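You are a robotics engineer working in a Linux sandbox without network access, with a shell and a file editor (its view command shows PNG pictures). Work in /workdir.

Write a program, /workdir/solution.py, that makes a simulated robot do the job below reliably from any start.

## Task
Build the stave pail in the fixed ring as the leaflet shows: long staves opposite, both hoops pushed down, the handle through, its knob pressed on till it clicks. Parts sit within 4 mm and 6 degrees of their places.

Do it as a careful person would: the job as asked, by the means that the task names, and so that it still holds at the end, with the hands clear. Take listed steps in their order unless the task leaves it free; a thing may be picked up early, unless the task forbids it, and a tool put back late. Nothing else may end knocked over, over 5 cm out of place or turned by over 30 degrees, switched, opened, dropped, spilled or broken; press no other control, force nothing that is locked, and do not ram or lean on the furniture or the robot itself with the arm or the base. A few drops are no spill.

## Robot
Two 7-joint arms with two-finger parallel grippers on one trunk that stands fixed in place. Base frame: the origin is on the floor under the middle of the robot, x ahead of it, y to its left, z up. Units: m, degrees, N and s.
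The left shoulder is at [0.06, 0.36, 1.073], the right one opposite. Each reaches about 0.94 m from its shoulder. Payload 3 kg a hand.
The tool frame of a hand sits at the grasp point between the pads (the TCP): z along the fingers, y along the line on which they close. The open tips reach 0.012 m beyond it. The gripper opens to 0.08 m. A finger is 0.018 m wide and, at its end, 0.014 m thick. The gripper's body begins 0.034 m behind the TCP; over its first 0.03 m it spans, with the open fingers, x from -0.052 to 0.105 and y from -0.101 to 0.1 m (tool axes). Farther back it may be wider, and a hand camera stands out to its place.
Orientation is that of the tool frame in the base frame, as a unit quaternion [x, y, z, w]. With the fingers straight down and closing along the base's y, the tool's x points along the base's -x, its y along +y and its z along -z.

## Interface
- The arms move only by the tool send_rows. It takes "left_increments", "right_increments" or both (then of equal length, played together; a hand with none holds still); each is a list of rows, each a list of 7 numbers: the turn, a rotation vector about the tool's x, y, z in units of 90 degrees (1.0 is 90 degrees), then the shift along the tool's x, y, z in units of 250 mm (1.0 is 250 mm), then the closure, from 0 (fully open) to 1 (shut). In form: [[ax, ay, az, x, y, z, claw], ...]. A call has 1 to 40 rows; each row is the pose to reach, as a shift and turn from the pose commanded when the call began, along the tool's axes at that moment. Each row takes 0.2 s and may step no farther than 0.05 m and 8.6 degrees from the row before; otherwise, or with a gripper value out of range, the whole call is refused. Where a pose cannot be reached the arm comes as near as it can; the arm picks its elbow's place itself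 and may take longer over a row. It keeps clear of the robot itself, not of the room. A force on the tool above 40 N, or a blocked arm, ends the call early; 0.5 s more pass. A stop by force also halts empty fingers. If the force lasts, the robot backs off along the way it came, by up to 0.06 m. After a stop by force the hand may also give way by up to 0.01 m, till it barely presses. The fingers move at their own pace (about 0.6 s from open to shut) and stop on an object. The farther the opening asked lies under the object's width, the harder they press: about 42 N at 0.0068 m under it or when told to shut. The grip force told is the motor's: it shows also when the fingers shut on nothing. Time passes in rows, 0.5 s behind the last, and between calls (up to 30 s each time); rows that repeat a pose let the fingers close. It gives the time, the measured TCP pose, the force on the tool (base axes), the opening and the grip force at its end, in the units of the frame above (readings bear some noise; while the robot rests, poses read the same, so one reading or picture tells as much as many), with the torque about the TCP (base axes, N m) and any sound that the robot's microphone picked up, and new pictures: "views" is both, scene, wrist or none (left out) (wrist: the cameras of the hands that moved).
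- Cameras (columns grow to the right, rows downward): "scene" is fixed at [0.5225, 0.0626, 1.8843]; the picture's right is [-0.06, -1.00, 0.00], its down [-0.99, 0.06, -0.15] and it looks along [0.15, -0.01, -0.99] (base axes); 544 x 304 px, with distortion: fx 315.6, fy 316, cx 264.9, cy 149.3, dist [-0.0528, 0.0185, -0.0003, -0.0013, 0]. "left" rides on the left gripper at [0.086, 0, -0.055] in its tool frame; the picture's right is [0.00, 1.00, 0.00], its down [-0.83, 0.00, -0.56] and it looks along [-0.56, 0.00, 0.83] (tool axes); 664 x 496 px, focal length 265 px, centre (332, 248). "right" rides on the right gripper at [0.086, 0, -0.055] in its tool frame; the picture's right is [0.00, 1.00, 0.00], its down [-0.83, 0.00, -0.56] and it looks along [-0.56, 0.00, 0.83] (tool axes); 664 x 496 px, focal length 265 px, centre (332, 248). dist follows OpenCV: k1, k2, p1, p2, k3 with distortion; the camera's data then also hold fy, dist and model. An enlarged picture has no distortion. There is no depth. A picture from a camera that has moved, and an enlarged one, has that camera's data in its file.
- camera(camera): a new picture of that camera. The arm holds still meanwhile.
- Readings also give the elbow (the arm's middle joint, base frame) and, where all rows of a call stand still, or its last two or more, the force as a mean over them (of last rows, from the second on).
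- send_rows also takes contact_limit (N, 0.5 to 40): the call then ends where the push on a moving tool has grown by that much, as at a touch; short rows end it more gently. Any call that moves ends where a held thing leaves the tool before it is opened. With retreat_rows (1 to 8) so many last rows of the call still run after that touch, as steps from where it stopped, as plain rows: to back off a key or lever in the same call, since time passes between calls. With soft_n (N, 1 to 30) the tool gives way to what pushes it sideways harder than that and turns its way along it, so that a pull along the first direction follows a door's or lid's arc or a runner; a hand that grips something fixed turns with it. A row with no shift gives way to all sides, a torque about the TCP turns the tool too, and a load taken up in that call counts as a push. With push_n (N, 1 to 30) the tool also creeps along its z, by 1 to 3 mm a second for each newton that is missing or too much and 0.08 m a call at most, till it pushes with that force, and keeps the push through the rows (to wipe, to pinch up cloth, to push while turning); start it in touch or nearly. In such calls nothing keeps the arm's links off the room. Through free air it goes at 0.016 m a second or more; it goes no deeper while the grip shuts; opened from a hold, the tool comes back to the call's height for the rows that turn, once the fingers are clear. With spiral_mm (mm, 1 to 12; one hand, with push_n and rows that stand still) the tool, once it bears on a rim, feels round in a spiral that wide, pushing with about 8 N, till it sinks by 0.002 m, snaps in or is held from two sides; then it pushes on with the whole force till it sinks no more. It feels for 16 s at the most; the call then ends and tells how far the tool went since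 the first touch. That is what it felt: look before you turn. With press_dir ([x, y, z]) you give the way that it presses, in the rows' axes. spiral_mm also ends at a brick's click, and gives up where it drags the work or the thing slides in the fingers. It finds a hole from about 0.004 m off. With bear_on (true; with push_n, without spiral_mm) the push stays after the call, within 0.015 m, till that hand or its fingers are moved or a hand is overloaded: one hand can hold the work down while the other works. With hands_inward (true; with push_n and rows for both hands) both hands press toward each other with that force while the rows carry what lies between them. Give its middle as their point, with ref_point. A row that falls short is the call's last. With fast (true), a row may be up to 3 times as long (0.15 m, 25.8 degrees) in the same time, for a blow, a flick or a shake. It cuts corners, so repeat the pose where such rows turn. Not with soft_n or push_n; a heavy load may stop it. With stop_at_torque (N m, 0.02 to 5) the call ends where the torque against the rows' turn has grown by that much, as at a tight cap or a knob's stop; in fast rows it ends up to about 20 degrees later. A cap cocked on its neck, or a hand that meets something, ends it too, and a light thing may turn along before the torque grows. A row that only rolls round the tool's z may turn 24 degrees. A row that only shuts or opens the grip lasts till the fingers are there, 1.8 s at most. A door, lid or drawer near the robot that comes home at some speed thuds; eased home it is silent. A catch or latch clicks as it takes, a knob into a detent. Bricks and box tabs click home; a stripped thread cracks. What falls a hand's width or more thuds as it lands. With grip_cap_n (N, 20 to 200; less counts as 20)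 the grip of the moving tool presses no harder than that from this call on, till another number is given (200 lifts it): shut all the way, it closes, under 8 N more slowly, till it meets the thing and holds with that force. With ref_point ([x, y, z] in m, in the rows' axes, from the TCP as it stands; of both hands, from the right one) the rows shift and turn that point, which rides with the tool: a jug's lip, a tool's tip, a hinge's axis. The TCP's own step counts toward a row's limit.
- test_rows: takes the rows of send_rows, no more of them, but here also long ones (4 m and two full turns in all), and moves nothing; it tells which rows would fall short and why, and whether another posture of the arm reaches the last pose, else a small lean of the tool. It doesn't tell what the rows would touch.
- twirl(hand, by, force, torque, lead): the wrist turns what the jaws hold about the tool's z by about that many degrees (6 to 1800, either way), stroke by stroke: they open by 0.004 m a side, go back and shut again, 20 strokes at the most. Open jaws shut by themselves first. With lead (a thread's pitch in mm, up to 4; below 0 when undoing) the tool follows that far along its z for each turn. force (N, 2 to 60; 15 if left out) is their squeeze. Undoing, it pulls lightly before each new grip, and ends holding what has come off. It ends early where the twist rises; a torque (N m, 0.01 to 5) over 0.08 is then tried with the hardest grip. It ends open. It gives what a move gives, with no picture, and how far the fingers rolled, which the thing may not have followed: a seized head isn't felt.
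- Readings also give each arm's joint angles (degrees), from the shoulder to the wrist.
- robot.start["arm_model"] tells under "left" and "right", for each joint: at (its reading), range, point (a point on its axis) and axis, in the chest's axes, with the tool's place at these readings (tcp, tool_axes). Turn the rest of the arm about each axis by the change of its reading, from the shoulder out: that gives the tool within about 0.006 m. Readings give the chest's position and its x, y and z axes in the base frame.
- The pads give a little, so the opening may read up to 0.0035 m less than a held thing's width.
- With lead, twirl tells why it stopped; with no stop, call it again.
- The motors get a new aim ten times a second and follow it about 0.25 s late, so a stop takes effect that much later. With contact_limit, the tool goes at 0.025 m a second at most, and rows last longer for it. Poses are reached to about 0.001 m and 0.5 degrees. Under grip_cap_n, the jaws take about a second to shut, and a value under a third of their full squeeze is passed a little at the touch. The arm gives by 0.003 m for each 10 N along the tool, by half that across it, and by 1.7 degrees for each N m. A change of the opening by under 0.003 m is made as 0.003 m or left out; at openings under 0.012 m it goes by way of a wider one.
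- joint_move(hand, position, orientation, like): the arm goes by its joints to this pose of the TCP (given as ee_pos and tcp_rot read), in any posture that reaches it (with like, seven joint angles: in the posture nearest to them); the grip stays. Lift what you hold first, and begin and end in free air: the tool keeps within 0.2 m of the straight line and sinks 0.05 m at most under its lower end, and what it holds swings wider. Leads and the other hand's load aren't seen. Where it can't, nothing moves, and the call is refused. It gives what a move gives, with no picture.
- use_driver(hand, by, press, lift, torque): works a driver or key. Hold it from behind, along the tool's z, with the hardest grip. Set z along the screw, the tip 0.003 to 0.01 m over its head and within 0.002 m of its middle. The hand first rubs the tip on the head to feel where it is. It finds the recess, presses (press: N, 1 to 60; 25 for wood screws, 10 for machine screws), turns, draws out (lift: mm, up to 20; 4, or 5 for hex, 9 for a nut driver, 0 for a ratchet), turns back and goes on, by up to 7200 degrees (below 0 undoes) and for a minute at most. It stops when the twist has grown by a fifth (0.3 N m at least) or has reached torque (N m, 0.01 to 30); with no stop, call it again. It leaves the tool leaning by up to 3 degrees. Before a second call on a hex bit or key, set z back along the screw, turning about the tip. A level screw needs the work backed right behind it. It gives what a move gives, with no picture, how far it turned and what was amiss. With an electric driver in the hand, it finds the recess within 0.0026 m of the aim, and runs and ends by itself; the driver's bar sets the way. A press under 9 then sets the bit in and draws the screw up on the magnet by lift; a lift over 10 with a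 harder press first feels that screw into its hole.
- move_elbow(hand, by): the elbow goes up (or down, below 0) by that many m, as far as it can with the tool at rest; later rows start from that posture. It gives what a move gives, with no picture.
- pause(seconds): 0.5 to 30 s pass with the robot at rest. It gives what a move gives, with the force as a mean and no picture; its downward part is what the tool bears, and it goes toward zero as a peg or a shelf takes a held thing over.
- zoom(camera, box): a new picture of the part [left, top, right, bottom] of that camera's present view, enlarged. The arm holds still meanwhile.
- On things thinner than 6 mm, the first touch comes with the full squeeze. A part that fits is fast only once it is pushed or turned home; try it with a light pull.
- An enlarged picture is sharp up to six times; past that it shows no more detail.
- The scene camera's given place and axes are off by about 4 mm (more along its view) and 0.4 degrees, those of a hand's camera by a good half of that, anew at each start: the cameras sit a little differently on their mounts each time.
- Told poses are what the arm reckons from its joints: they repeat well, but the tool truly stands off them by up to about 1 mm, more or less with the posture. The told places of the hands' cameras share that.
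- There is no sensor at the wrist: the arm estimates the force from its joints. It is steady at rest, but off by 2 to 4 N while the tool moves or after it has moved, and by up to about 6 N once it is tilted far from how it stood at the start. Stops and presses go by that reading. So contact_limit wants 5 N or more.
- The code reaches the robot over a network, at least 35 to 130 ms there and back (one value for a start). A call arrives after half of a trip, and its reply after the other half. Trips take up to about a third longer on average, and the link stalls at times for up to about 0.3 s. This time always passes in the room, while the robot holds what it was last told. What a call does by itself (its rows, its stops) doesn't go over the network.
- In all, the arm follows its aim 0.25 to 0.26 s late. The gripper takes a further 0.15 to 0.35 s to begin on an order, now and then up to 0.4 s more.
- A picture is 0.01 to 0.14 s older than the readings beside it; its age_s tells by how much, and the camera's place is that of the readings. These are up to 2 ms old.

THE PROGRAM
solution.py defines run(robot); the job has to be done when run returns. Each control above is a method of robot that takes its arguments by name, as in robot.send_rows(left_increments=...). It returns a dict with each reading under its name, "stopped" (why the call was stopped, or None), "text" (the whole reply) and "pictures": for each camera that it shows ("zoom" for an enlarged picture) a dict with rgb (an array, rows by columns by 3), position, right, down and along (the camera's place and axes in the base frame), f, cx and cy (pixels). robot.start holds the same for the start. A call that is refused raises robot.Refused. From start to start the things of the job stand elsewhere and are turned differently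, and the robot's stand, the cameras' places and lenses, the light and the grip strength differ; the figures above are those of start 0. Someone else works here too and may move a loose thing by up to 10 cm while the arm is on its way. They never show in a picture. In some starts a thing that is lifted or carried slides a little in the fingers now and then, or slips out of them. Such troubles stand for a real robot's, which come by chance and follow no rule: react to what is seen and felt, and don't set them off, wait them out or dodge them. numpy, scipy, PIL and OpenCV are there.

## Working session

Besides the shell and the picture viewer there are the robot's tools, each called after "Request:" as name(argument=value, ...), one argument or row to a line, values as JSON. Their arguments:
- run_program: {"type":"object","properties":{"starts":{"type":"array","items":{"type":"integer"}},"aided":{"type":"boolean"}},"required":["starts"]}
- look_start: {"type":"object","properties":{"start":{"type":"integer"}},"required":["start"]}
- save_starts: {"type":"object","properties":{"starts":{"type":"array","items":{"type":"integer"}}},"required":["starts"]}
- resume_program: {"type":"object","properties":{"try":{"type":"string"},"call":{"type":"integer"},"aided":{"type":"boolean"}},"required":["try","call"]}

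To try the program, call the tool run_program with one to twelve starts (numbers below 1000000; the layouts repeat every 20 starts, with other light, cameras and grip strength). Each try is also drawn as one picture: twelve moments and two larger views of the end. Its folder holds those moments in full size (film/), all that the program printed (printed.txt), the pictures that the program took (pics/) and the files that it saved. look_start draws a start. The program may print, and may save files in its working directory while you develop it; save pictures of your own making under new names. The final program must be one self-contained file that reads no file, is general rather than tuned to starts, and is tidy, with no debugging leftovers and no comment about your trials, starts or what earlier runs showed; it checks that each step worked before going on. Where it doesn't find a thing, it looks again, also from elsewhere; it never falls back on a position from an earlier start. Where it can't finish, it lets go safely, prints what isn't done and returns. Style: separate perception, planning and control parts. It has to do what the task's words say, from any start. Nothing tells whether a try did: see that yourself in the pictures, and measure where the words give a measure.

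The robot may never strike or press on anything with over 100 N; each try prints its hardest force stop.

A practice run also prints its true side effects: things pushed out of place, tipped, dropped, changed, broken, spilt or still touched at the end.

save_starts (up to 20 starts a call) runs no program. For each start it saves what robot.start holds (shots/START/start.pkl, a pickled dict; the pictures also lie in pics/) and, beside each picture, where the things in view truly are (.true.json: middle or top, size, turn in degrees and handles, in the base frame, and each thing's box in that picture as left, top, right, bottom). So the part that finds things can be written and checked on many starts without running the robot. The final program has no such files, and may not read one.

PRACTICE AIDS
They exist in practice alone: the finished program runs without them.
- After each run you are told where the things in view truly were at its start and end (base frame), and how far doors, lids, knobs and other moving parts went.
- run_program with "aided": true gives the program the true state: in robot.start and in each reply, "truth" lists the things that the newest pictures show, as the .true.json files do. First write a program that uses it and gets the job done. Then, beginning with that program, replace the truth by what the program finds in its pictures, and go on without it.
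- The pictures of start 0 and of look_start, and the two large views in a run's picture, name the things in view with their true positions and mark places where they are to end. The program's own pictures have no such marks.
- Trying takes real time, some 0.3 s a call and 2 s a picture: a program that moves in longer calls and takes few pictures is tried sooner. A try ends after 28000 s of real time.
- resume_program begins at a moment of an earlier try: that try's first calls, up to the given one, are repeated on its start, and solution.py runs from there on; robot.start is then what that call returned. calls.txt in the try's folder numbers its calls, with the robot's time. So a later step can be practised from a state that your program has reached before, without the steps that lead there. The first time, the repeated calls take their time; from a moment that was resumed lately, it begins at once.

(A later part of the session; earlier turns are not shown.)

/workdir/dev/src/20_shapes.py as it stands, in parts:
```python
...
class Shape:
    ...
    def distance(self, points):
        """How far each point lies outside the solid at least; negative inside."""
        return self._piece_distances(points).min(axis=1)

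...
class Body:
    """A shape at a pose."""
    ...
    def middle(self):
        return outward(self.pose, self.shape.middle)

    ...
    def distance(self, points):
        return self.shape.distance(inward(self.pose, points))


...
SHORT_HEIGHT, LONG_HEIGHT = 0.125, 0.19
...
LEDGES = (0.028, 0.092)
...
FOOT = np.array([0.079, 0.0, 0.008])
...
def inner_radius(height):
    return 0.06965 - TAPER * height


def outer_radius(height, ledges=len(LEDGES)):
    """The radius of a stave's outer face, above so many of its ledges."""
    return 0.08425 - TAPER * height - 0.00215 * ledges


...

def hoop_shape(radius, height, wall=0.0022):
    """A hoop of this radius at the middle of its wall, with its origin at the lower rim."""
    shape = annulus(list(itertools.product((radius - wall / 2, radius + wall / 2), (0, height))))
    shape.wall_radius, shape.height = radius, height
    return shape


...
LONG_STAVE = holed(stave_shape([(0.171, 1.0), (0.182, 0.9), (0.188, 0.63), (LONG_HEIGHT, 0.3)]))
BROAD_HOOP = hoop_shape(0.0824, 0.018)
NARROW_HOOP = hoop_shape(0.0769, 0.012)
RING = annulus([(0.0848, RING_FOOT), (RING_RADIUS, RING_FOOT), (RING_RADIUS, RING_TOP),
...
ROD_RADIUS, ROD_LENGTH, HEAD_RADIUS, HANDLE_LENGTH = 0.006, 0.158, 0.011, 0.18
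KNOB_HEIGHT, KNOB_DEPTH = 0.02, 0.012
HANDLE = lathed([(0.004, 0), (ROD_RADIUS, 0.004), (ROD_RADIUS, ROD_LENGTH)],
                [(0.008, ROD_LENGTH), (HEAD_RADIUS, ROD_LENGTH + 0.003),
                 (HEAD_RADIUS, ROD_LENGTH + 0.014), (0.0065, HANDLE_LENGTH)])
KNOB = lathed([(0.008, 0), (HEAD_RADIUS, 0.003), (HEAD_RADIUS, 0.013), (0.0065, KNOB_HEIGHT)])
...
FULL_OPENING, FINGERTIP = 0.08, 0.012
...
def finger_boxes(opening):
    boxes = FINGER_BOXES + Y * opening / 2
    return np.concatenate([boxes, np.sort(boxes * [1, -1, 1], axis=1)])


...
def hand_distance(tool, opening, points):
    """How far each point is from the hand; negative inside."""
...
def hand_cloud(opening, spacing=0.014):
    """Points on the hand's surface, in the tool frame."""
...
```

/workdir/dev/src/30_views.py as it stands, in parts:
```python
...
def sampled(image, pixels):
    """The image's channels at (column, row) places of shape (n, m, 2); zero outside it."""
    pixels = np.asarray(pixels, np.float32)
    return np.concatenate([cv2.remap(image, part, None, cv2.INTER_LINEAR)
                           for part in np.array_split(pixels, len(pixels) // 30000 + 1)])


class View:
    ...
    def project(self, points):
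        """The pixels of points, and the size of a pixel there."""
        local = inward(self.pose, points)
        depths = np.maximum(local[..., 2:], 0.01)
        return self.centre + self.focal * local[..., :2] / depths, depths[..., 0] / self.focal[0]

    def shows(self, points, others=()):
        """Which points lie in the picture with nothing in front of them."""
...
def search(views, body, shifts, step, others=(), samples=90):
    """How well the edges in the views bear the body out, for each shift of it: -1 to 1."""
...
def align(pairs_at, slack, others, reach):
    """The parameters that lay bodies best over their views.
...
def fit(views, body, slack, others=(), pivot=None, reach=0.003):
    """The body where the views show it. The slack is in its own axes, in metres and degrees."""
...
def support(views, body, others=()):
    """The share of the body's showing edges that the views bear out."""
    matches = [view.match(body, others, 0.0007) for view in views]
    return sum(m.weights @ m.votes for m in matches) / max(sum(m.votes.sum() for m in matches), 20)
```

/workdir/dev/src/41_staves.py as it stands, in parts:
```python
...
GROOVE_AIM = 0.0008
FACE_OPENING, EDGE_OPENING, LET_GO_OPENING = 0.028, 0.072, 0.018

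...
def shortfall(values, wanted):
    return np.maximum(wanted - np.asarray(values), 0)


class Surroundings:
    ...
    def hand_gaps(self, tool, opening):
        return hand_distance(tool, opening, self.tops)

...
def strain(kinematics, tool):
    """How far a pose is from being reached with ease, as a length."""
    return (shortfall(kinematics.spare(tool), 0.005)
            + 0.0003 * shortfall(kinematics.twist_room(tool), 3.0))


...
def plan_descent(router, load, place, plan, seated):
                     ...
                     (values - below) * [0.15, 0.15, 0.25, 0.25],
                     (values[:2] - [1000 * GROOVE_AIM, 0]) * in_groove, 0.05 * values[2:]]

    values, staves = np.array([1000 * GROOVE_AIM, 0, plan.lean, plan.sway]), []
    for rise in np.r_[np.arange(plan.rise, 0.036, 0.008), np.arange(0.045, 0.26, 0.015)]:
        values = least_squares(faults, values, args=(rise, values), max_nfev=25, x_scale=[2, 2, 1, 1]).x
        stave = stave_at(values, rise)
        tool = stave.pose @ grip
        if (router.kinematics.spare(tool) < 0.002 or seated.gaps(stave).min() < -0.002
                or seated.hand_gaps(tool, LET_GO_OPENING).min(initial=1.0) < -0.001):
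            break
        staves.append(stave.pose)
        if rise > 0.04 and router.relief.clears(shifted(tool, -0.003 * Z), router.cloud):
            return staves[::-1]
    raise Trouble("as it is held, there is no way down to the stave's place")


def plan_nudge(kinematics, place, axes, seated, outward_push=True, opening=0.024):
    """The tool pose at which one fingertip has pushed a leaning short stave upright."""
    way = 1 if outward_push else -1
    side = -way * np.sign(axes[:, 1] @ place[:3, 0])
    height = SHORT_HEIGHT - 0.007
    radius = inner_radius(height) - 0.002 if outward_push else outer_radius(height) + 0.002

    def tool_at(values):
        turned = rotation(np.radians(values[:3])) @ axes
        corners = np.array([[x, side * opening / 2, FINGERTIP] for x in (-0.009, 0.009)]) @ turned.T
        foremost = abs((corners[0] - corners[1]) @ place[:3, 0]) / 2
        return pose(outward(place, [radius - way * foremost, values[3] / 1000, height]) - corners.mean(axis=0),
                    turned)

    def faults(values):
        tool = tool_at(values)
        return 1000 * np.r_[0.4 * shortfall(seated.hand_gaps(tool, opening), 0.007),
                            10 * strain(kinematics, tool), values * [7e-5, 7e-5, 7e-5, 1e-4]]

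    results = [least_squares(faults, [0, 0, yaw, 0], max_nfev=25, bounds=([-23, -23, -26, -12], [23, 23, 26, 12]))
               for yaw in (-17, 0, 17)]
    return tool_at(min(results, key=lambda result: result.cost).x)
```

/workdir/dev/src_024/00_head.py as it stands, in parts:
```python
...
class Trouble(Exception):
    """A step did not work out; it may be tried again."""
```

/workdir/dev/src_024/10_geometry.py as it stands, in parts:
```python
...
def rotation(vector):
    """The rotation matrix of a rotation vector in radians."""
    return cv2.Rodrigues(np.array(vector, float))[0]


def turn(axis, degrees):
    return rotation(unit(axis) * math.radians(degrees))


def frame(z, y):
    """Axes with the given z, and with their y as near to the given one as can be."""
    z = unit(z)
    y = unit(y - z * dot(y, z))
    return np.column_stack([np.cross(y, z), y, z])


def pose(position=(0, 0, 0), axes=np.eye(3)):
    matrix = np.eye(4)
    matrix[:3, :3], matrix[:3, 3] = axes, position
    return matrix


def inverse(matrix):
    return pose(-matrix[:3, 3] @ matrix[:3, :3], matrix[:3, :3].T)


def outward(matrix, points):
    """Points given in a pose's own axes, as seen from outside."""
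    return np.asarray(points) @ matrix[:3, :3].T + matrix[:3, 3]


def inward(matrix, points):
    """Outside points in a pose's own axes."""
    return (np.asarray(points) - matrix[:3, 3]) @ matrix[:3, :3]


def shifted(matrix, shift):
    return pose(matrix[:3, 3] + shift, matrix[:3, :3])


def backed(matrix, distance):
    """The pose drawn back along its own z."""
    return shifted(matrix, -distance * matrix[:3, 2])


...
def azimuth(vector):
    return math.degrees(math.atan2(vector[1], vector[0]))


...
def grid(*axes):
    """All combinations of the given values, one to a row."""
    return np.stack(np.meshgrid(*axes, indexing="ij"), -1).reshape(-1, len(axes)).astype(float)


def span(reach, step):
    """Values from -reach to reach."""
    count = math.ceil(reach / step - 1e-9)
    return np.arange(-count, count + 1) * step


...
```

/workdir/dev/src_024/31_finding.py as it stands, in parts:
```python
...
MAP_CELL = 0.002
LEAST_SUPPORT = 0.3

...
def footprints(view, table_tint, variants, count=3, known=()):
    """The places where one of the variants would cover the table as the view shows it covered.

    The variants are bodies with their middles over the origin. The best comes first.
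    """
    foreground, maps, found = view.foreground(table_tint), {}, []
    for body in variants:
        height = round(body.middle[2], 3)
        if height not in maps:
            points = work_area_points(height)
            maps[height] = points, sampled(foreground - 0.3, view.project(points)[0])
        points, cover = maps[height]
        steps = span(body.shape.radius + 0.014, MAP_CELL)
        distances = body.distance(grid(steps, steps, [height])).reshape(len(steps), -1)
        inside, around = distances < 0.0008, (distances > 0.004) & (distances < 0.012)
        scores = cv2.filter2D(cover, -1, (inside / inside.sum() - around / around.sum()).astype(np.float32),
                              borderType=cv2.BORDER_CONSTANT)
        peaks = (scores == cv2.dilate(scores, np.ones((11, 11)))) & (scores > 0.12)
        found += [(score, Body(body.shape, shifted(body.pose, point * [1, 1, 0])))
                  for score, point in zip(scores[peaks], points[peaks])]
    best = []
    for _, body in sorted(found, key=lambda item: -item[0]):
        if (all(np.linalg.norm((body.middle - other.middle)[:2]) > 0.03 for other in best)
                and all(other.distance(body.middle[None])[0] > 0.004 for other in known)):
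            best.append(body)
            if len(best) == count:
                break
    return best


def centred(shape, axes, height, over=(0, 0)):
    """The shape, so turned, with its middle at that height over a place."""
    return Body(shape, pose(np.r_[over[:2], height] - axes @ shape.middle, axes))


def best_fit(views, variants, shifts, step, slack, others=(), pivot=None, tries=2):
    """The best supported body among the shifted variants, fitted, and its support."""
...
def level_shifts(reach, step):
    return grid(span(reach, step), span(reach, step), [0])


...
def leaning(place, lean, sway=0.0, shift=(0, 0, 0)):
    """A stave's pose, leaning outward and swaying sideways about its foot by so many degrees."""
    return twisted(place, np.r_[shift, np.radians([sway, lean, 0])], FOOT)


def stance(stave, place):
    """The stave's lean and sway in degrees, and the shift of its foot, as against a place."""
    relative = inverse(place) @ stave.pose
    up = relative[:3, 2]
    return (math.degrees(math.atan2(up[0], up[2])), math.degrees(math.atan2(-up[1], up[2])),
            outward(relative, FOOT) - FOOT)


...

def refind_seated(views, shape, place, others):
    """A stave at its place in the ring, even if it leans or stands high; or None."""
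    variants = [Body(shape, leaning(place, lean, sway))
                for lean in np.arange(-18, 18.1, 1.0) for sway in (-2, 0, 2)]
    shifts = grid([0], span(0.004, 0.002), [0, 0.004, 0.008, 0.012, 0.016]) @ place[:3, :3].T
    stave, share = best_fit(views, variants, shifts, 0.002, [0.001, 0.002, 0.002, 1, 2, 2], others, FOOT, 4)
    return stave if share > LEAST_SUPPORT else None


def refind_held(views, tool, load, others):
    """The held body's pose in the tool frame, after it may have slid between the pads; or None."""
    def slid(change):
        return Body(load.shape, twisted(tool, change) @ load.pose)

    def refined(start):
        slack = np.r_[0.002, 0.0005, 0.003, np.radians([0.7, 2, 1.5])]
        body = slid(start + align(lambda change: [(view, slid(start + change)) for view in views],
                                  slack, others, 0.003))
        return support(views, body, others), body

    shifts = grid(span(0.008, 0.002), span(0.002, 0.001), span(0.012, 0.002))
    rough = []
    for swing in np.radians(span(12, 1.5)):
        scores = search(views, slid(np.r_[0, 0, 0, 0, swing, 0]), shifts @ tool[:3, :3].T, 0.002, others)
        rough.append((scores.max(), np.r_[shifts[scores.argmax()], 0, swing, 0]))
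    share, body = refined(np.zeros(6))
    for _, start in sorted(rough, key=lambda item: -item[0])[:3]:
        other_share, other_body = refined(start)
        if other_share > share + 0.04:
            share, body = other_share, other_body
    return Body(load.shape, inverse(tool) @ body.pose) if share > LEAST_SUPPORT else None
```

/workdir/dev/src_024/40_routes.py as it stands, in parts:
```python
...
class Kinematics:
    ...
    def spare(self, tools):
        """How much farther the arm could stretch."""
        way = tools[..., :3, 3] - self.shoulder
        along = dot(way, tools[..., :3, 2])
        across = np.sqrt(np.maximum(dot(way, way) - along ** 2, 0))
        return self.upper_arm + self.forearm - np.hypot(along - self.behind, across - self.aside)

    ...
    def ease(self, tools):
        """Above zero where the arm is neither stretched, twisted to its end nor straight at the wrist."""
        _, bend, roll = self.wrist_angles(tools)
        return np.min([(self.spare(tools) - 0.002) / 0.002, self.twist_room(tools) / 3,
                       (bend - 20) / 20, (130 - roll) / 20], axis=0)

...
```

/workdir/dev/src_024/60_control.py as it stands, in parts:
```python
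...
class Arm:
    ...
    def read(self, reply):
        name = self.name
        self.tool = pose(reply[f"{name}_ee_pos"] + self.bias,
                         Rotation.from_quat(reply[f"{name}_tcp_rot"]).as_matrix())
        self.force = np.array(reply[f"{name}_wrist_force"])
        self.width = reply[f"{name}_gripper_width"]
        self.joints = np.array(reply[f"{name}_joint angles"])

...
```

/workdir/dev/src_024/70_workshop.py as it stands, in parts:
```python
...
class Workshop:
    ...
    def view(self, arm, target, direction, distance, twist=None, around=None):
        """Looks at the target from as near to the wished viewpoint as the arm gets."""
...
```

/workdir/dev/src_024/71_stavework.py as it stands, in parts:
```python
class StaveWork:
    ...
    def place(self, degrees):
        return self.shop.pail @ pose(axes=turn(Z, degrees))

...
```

View /workdir/pics/m.png

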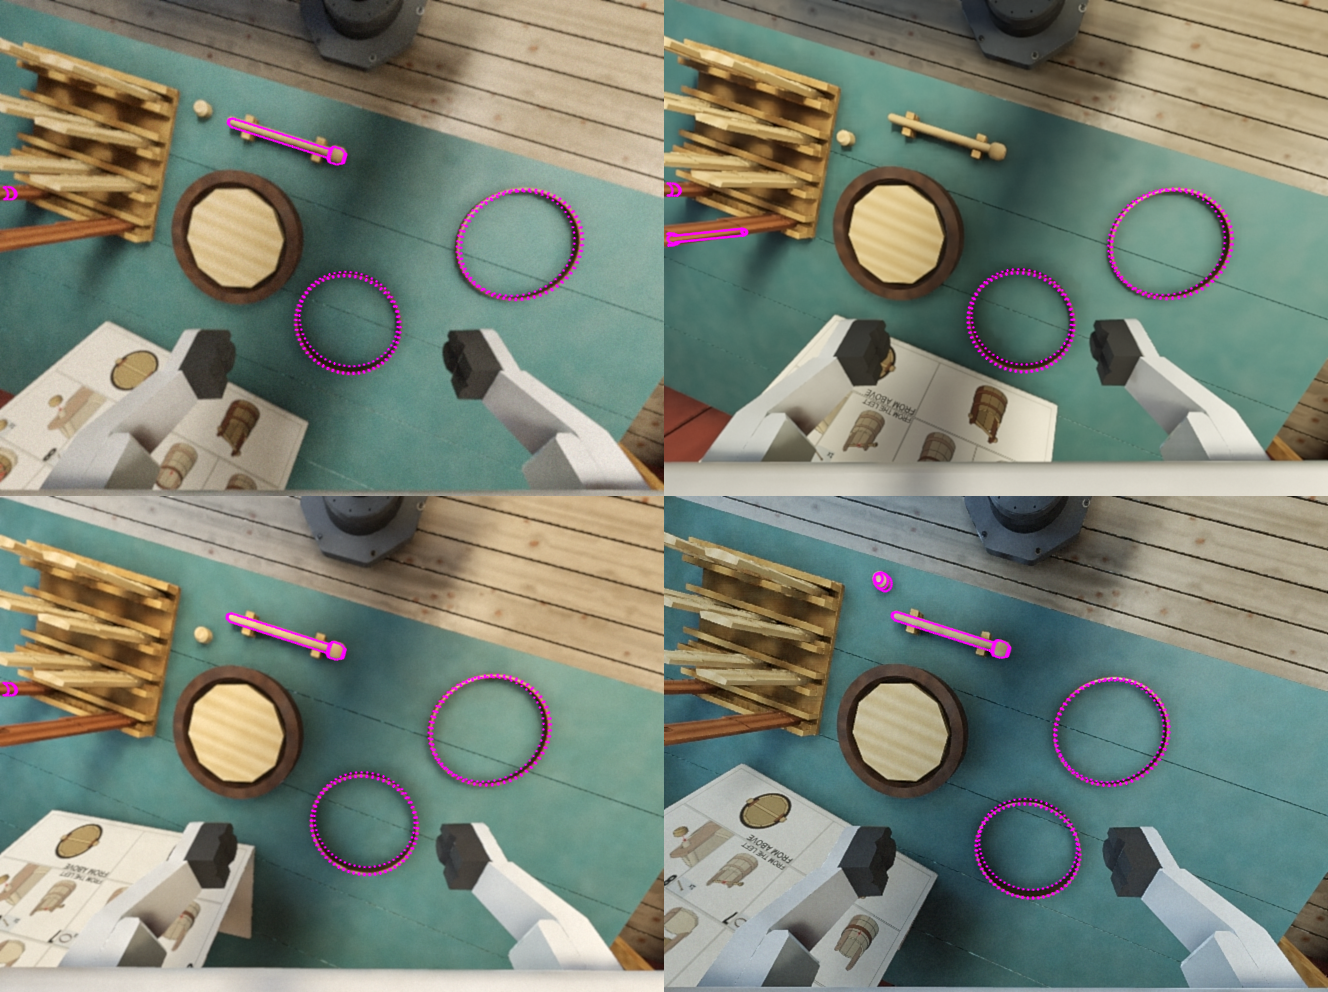

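```bash
cd /workdir; python3 - <<'E'
p='dev/src/31_finding.py'; s=open(p).read()
s=s.replace('''    The variants are bodies with their middles over the origin. The best comes first.
''','''    The variants are bodies with their middles over the origin. The best comes first, and what
    lies in or behind known bodies is left out.
''')
s=s.replace('''                and all(other.distance(body.middle[None])[0] > 0.004 for other in known)):''','''                and view.shows(body.middle[None], known)[0]):''')
a=s.index('def refind_seated'); b=s.index('def refind_held')
s=s[:a]+'''def refind_seated(views, stave, place, others):
    """A stave at its place in the ring, even if it leans or stands high; or None."""
    variants = [Body(stave.shape, leaning(place, lean, sway))
                for lean in np.arange(-18, 18.1, 1.0) for sway in (-2, 0, 2)]
    shifts = grid([0], span(0.004, 0.002), [0, 0.004, 0.008, 0.012, 0.016]) @ place[:3, :3].T
    slack = [0.001, 0.002, 0.001, 0.7, 2, 1.5]
    expected = fit(views, stave, slack, others, FOOT)
    share = support(views, expected, others)
    if share < GOOD_SUPPORT:
        other, other_share = best_fit(views, variants, shifts, 0.002, slack, others, FOOT, 4)
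        if other_share > share + 0.05:
            expected, share = other, other_share
    return expected if share > LEAST_SUPPORT else None


'''+s[b:]
s=s.replace("LEAST_SUPPORT = 0.3","LEAST_SUPPORT, GOOD_SUPPORT = 0.35, 0.75")
s=s.replace("np.radians([0.7, 2, 1.5])]\n        body","np.radians([1, 2, 1.5])]\n        body")
s=s.rstrip('\n')+'''


def resting_poses(shape, table_height):
    """The ways in which a loose part may rest on the table, each with its middle over the origin."""
    def on_its_side(step, heights):
        return [centred(shape, frame(way, np.cross(way, Z)), table_height + height)
                for way in (turn(Z, yaw) @ X for yaw in range(0, 360, step)) for height in heights]

    if shape is HANDLE:
        return on_its_side(5, (0.009, REST_HEIGHT))
    upright = [centred(shape, np.eye(3), table_height + shape.middle[2])]
    return upright + on_its_side(20, (HEAD_RADIUS,)) if shape is KNOB else upright


def refind_resting(views, variants, near, reach, others):
    """The variant that rests within reach of a place, fitted; or None."""
    rough = []
    for variant in variants:
        body = centred(variant.shape, variant.pose[:3, :3], variant.middle[2], near)
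        shifts = level_shifts(reach, 0.002)
        scores = search(views, body, shifts, 0.003, others)
        rough.append((scores.max(), Body(body.shape, shifted(body.pose, shifts[scores.argmax()]))))
    fitted = []
    for _, body in sorted(rough, key=lambda item: -item[0])[:5]:
        upward = np.abs(body.pose[2, :3])
        slack = np.r_[0.003 - 0.002 * upward, 1.0 + 5.0 * upward] * [1, 1, 1, 1, 1, 0]
        body = fit(views, body, slack, others, reach=0.004)
        fitted.append((support(views, body, others), body))
    share, body = max(fitted, key=lambda item: item[0])
    return body if share > LEAST_SUPPORT + 0.1 else None


def clutter(view, table_tint):
    """A function that tells how much of the table is covered at the given points, from 0 to 1."""
    foreground = view.foreground(table_tint)
    return lambda points: sampled(foreground, view.project(points)[0][None]).mean()


def refind_hoop(views, shape, pail, others):
    """A hoop round the pail, even if it has stuck on its way down; or None."""
    seat = hoop_seat(shape, pail)
    tilts = [np.eye(3)] + [turn(turn(Z, yaw) @ X, tilt) for tilt in (3, 6, 10) for yaw in range(0, 360, 30)]
    variants = [Body(shape, seat @ pose(axes=tilt)) for tilt in tilts]
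    shifts = grid([0], [0], np.arange(0, LONG_HEIGHT - shape.ledge, 0.002))
    slack = [0.0015, 0.0015, 0.002, 2, 2, 0]
    seated = fit(views, Body(shape, seat), slack, others)
    share = support(views, seated, others)
    hoop, other_share = best_fit(views, variants, shifts, 0.002, slack, others, tries=4)
    if other_share < share + 0.08:
        hoop, other_share = seated, share
    return hoop if other_share > LEAST_SUPPORT else None


def register(view, landmarks, others):
    """Shifts the view's camera so that it sees the landmarks where they are known to stand.

    Returns that shift.
    """
    def pairs_at(shift):
        return [(view, Body(body.shape, shifted(body.pose, shift))) for body in landmarks]

    shift = align(pairs_at, [0.001] * 3, others, 0.004)
    view.pose = shifted(view.pose, -shift)
    return shift


'''
open(p,'w').write(s)

p='dev/src/20_shapes.py'; s=open(p).read()
s=s.replace('''def hoop_shape(radius, height, wall=0.0022):
    """A hoop of this radius at the middle of its wall, with its origin at the lower rim."""''','''def hoop_shape(radius, height, ledge, wall=0.0022):
    """A hoop of this radius at the middle of its wall, with its origin at the lower rim."""''')
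s=s.replace("shape.wall_radius, shape.height = radius, height\n    return shape","shape.wall_radius, shape.height, shape.ledge = radius, height, ledge\n    return shape\n\n\ndef hoop_seat(shape, pail):\n    return pail @ pose(shape.ledge * Z)")
s=s.replace("hoop_shape(0.0824, 0.018)","hoop_shape(0.0824, 0.018, LEDGES[0])").replace("hoop_shape(0.0769, 0.012)","hoop_shape(0.0769, 0.012, LEDGES[1])")
s=s.replace("KNOB_HEIGHT, KNOB_DEPTH = 0.02, 0.012","KNOB_HEIGHT, KNOB_DEPTH, REST_HEIGHT = 0.02, 0.012, 0.018")
open(p,'w').write(s)

p='dev/src/41_staves.py'; s=open(p).read()
a=s.index('def plan_nudge')
s=s[:a]+'''def plan_nudge(kinematics, stave, place, axes, seated):
    """The cost of the tool pose at which a fingertip has pushed a leaning stave upright, and that pose.

    The fingers straddle the stave's top, with the tool's axes near to the given ones.
    """
    way = -np.sign(stance(stave, place)[0])
    side = -way * np.sign(axes[:, 1] @ place[:3, 0])
    height = 2 * stave.shape.middle[2] - 0.007
    radius = inner_radius(height) - 0.002 if way > 0 else outer_radius(height) + 0.002

    def tool_at(values):
        turned = rotation(np.radians(values[:3])) @ axes
        corners = np.array([[x, side * NUDGE_OPENING / 2, FINGERTIP] for x in (-0.009, 0.009)]) @ turned.T
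        foremost = abs((corners[0] - corners[1]) @ place[:3, 0]) / 2
        return pose(outward(place, [radius - way * foremost, values[3] / 1000, height]) - corners.mean(axis=0),
                    turned)

    def faults(values):
        tool = tool_at(values)
        return 1000 * np.r_[0.4 * shortfall(seated.hand_gaps(tool, NUDGE_OPENING), 0.007),
                            10 * strain(kinematics, tool), values * [7e-5, 7e-5, 7e-5, 1e-4]]

    best = min((least_squares(faults, [0, 0, yaw, 0], max_nfev=25, bounds=([-23, -23, -26, -12], [23, 23, 26, 12]))
                for yaw in (-17, 0, 17)), key=lambda result: result.cost)
    return best.cost, tool_at(best.x)


'''
s=s.replace("FACE_OPENING, EDGE_OPENING, LET_GO_OPENING = 0.028, 0.072, 0.018","FACE_OPENING, EDGE_OPENING, LET_GO_OPENING, NUDGE_OPENING = 0.028, 0.072, 0.018, 0.024")
s=s.replace("seated.gaps(stave).min() < -0.002","seated.gaps(stave).min() < -0.003")
open(p,'w').write(s)
E
cat > dev/src/42_loose.py <<'E'
# ======================================================================================
# Planning: grips on the hoops, the handle and the knob
# ======================================================================================

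HOOP_OPENING, ROUND_OPENING = 0.024, 0.04


@dataclass
class Option:
    """A pose to choose from, and what speaks against it."""
    cost: float
    pose: np.ndarray


def awkwardness(kinematics, tools, opening, obstacles):
    """How hard a row of poses is to reach and how near the hand comes to obstacles, as a length."""
    tools = np.array(tools)
    gaps = np.concatenate([hand_distance(tool, opening, obstacles) for tool in tools])
    return (shortfall(kinematics.spare(tools), 0.015).sum() + 10 * strain(kinematics, tools).sum()
            + 0.02 * shortfall(kinematics.ease(tools), 0.5).sum()
            + 10 * np.linalg.norm(shortfall(gaps, 0.015) ** 2))


def finger_corners(tool, opening):
    return outward(tool, np.concatenate([grid(*box.T) for box in finger_boxes(opening)]))


def hoop_grips(hoop):
    """Tool poses with the pads on the hoop's wall."""
    shape = hoop.shape
    for bearing, side, slant in itertools.product(range(0, 360, 10), (-1, 1), range(-24, 25, 6)):
        radial = turn(Z, bearing) @ X
        axes = frame(turn(radial, slant) @ -Z, side * radial)
        tips = shape.wall_radius * radial + 0.4 * shape.height * Z
        yield Option(3e-4 * abs(slant), hoop.pose @ pose(tips - FINGERTIP * axes[:, 2], axes))


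def round_grips(body, table_height):
    """Tool poses with the pads on the knob or on the handle's head, and none ahead of its front."""
    front, best_slant = (ROD_LENGTH, 45) if body.shape is HANDLE else (0.001, 0)
    axis = body.pose[:3, 2]
    bearings = range(0, 360, 10) if axis[2] > 0.7 else (azimuth(axis) - 90, azimuth(axis) + 90)
    hand = hand_cloud(ROUND_OPENING)
    for bearing, slant in itertools.product(bearings, range(-50, 51, 5)):
        across = turn(Z, bearing) @ X
        tool = pose(outward(body.pose, (front + 0.008) * Z), frame(turn(across, slant) @ -Z, across))
        ahead = front + 0.002 - inward(body.pose, finger_corners(tool, ROUND_OPENING))[:, 2].min()
        tool = shifted(tool, max(ahead, 0) * axis)
        sunk = table_height + 0.003 - outward(tool, hand)[:, 2].min()
        if tool[:3, 2] @ axis < 0.05 and sunk < 0.008:
            facing_away = body.shape is HANDLE and tool[2, 0] < 0
            yield Option(2e-4 * abs(abs(slant) - best_slant) + 0.01 * facing_away,
                         shifted(tool, max(sunk, 0) * Z))


def plan_transfer(kinematics, body, grips, goals, opening, obstacles, covered):
    """The grip, in the body's frame, that suits it both where it rests and at one of its goals."""
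    def at_source(grip):
        tips = finger_corners(grip.pose, opening)
        tips = tips[tips[:, 2] < tips[:, 2].min() + 0.012] * [1, 1, 0] + body.middle * Z
        return (grip.cost + 0.02 * covered(tips)
                + awkwardness(kinematics, [grip.pose, shifted(grip.pose, 0.06 * Z)], opening, obstacles))

    grips = [grip for grip in grips if kinematics.spare(grip.pose) > 0.003]
    options = []
    for cost, grip in sorted(((at_source(grip), grip) for grip in grips), key=lambda item: item[0])[:12]:
        own = inverse(body.pose) @ grip.pose
        options.append(Option(cost + plan_goal(kinematics, own, goals, opening, obstacles).cost, own))
    if not options:
        raise Trouble("it lies out of reach")
    return min(options, key=lambda option: option.cost).pose


def plan_goal(kinematics, grip, goals, opening, obstacles):
    """The easiest goal for a held body. A goal is a row of poses, by which the body arrives."""
    return min((Option(goal.cost + awkwardness(kinematics, goal.pose @ grip, opening, obstacles), goal.pose)
                for goal in goals if kinematics.spare(goal.pose @ grip).min() > 0),
               key=lambda option: option.cost, default=Option(math.inf, None))


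def hoop_goals(shape, centre):
    """A hoop's poses above the long staves, and round the tops of the short ones."""
    heights = (LONG_HEIGHT + 0.025, SHORT_HEIGHT - 0.4 * shape.height + 0.005)
    return [Option(0.0, np.array([centre @ pose(height * Z, turn(Z, yaw)) for height in heights]))
            for yaw in range(0, 360, 10)]


def rolled_goals(origin, axis, run_up):
    """Poses with their z along an axis, first drawn back along it and then at the origin, in every roll."""
    level = frame(axis, np.cross(axis, Z))
    return [Option(0.0, np.array([pose(origin + back * axis, level @ turn(Z, roll)) for back in (run_up, 0)]))
            for roll in range(-180, 180, 10)]


def plan_hoop_push(kinematics, shape, pail, bearings, obstacles):
    """The pose at which the shut fingertips touch the rim of a hoop that is all the way down.

    The first of the bearings round the pail is the one most wanted.
    """
    top = shape.ledge + shape.height
    wall = outer_radius(top, LEDGES.index(shape.ledge) + 1) + 0.0015
    overhang = shape.wall_radius + 0.0011 - wall
    above = obstacles[inward(pail, obstacles)[:, 2] > top + 0.02]
    options = []
    for bearing, side, tilt in itertools.product(bearings, (-1, 1), range(10, 46, 5)):
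        axes = frame(turn(Y, tilt) @ -Z, side * Y)
        edge = np.array([wall, 0, top + overhang * math.tan(math.radians(tilt))])
        tips = edge + 0.009 * (turn(Y, tilt) @ X)
        tool = pail @ pose(axes=turn(Z, bearing)) @ pose(tips - FINGERTIP * axes[:, 2], axes)
        if kinematics.spare(tool) > 0.005 and hand_distance(tool, 0.0, above).min() > 0.0035:
            options.append(Option(1e-4 * (abs(bearing - bearings[0]) + tilt)
                                  + awkwardness(kinematics, [tool, backed(tool, 0.04)], 0.0, above), tool))
    if not options:
        raise Trouble("the hoop cannot be reached with a fingertip")
    return min(options, key=lambda option: option.cost).pose


E
python3 - <<'E'
import numpy as np
exec(open('/workdir/dev/lib.py').read())
print(turn(Y,30)@-Z, turn(Y,30)@X)
E
```

```text
[-0.5   0.   -0.87] [ 0.87  0.   -0.5 ]
```

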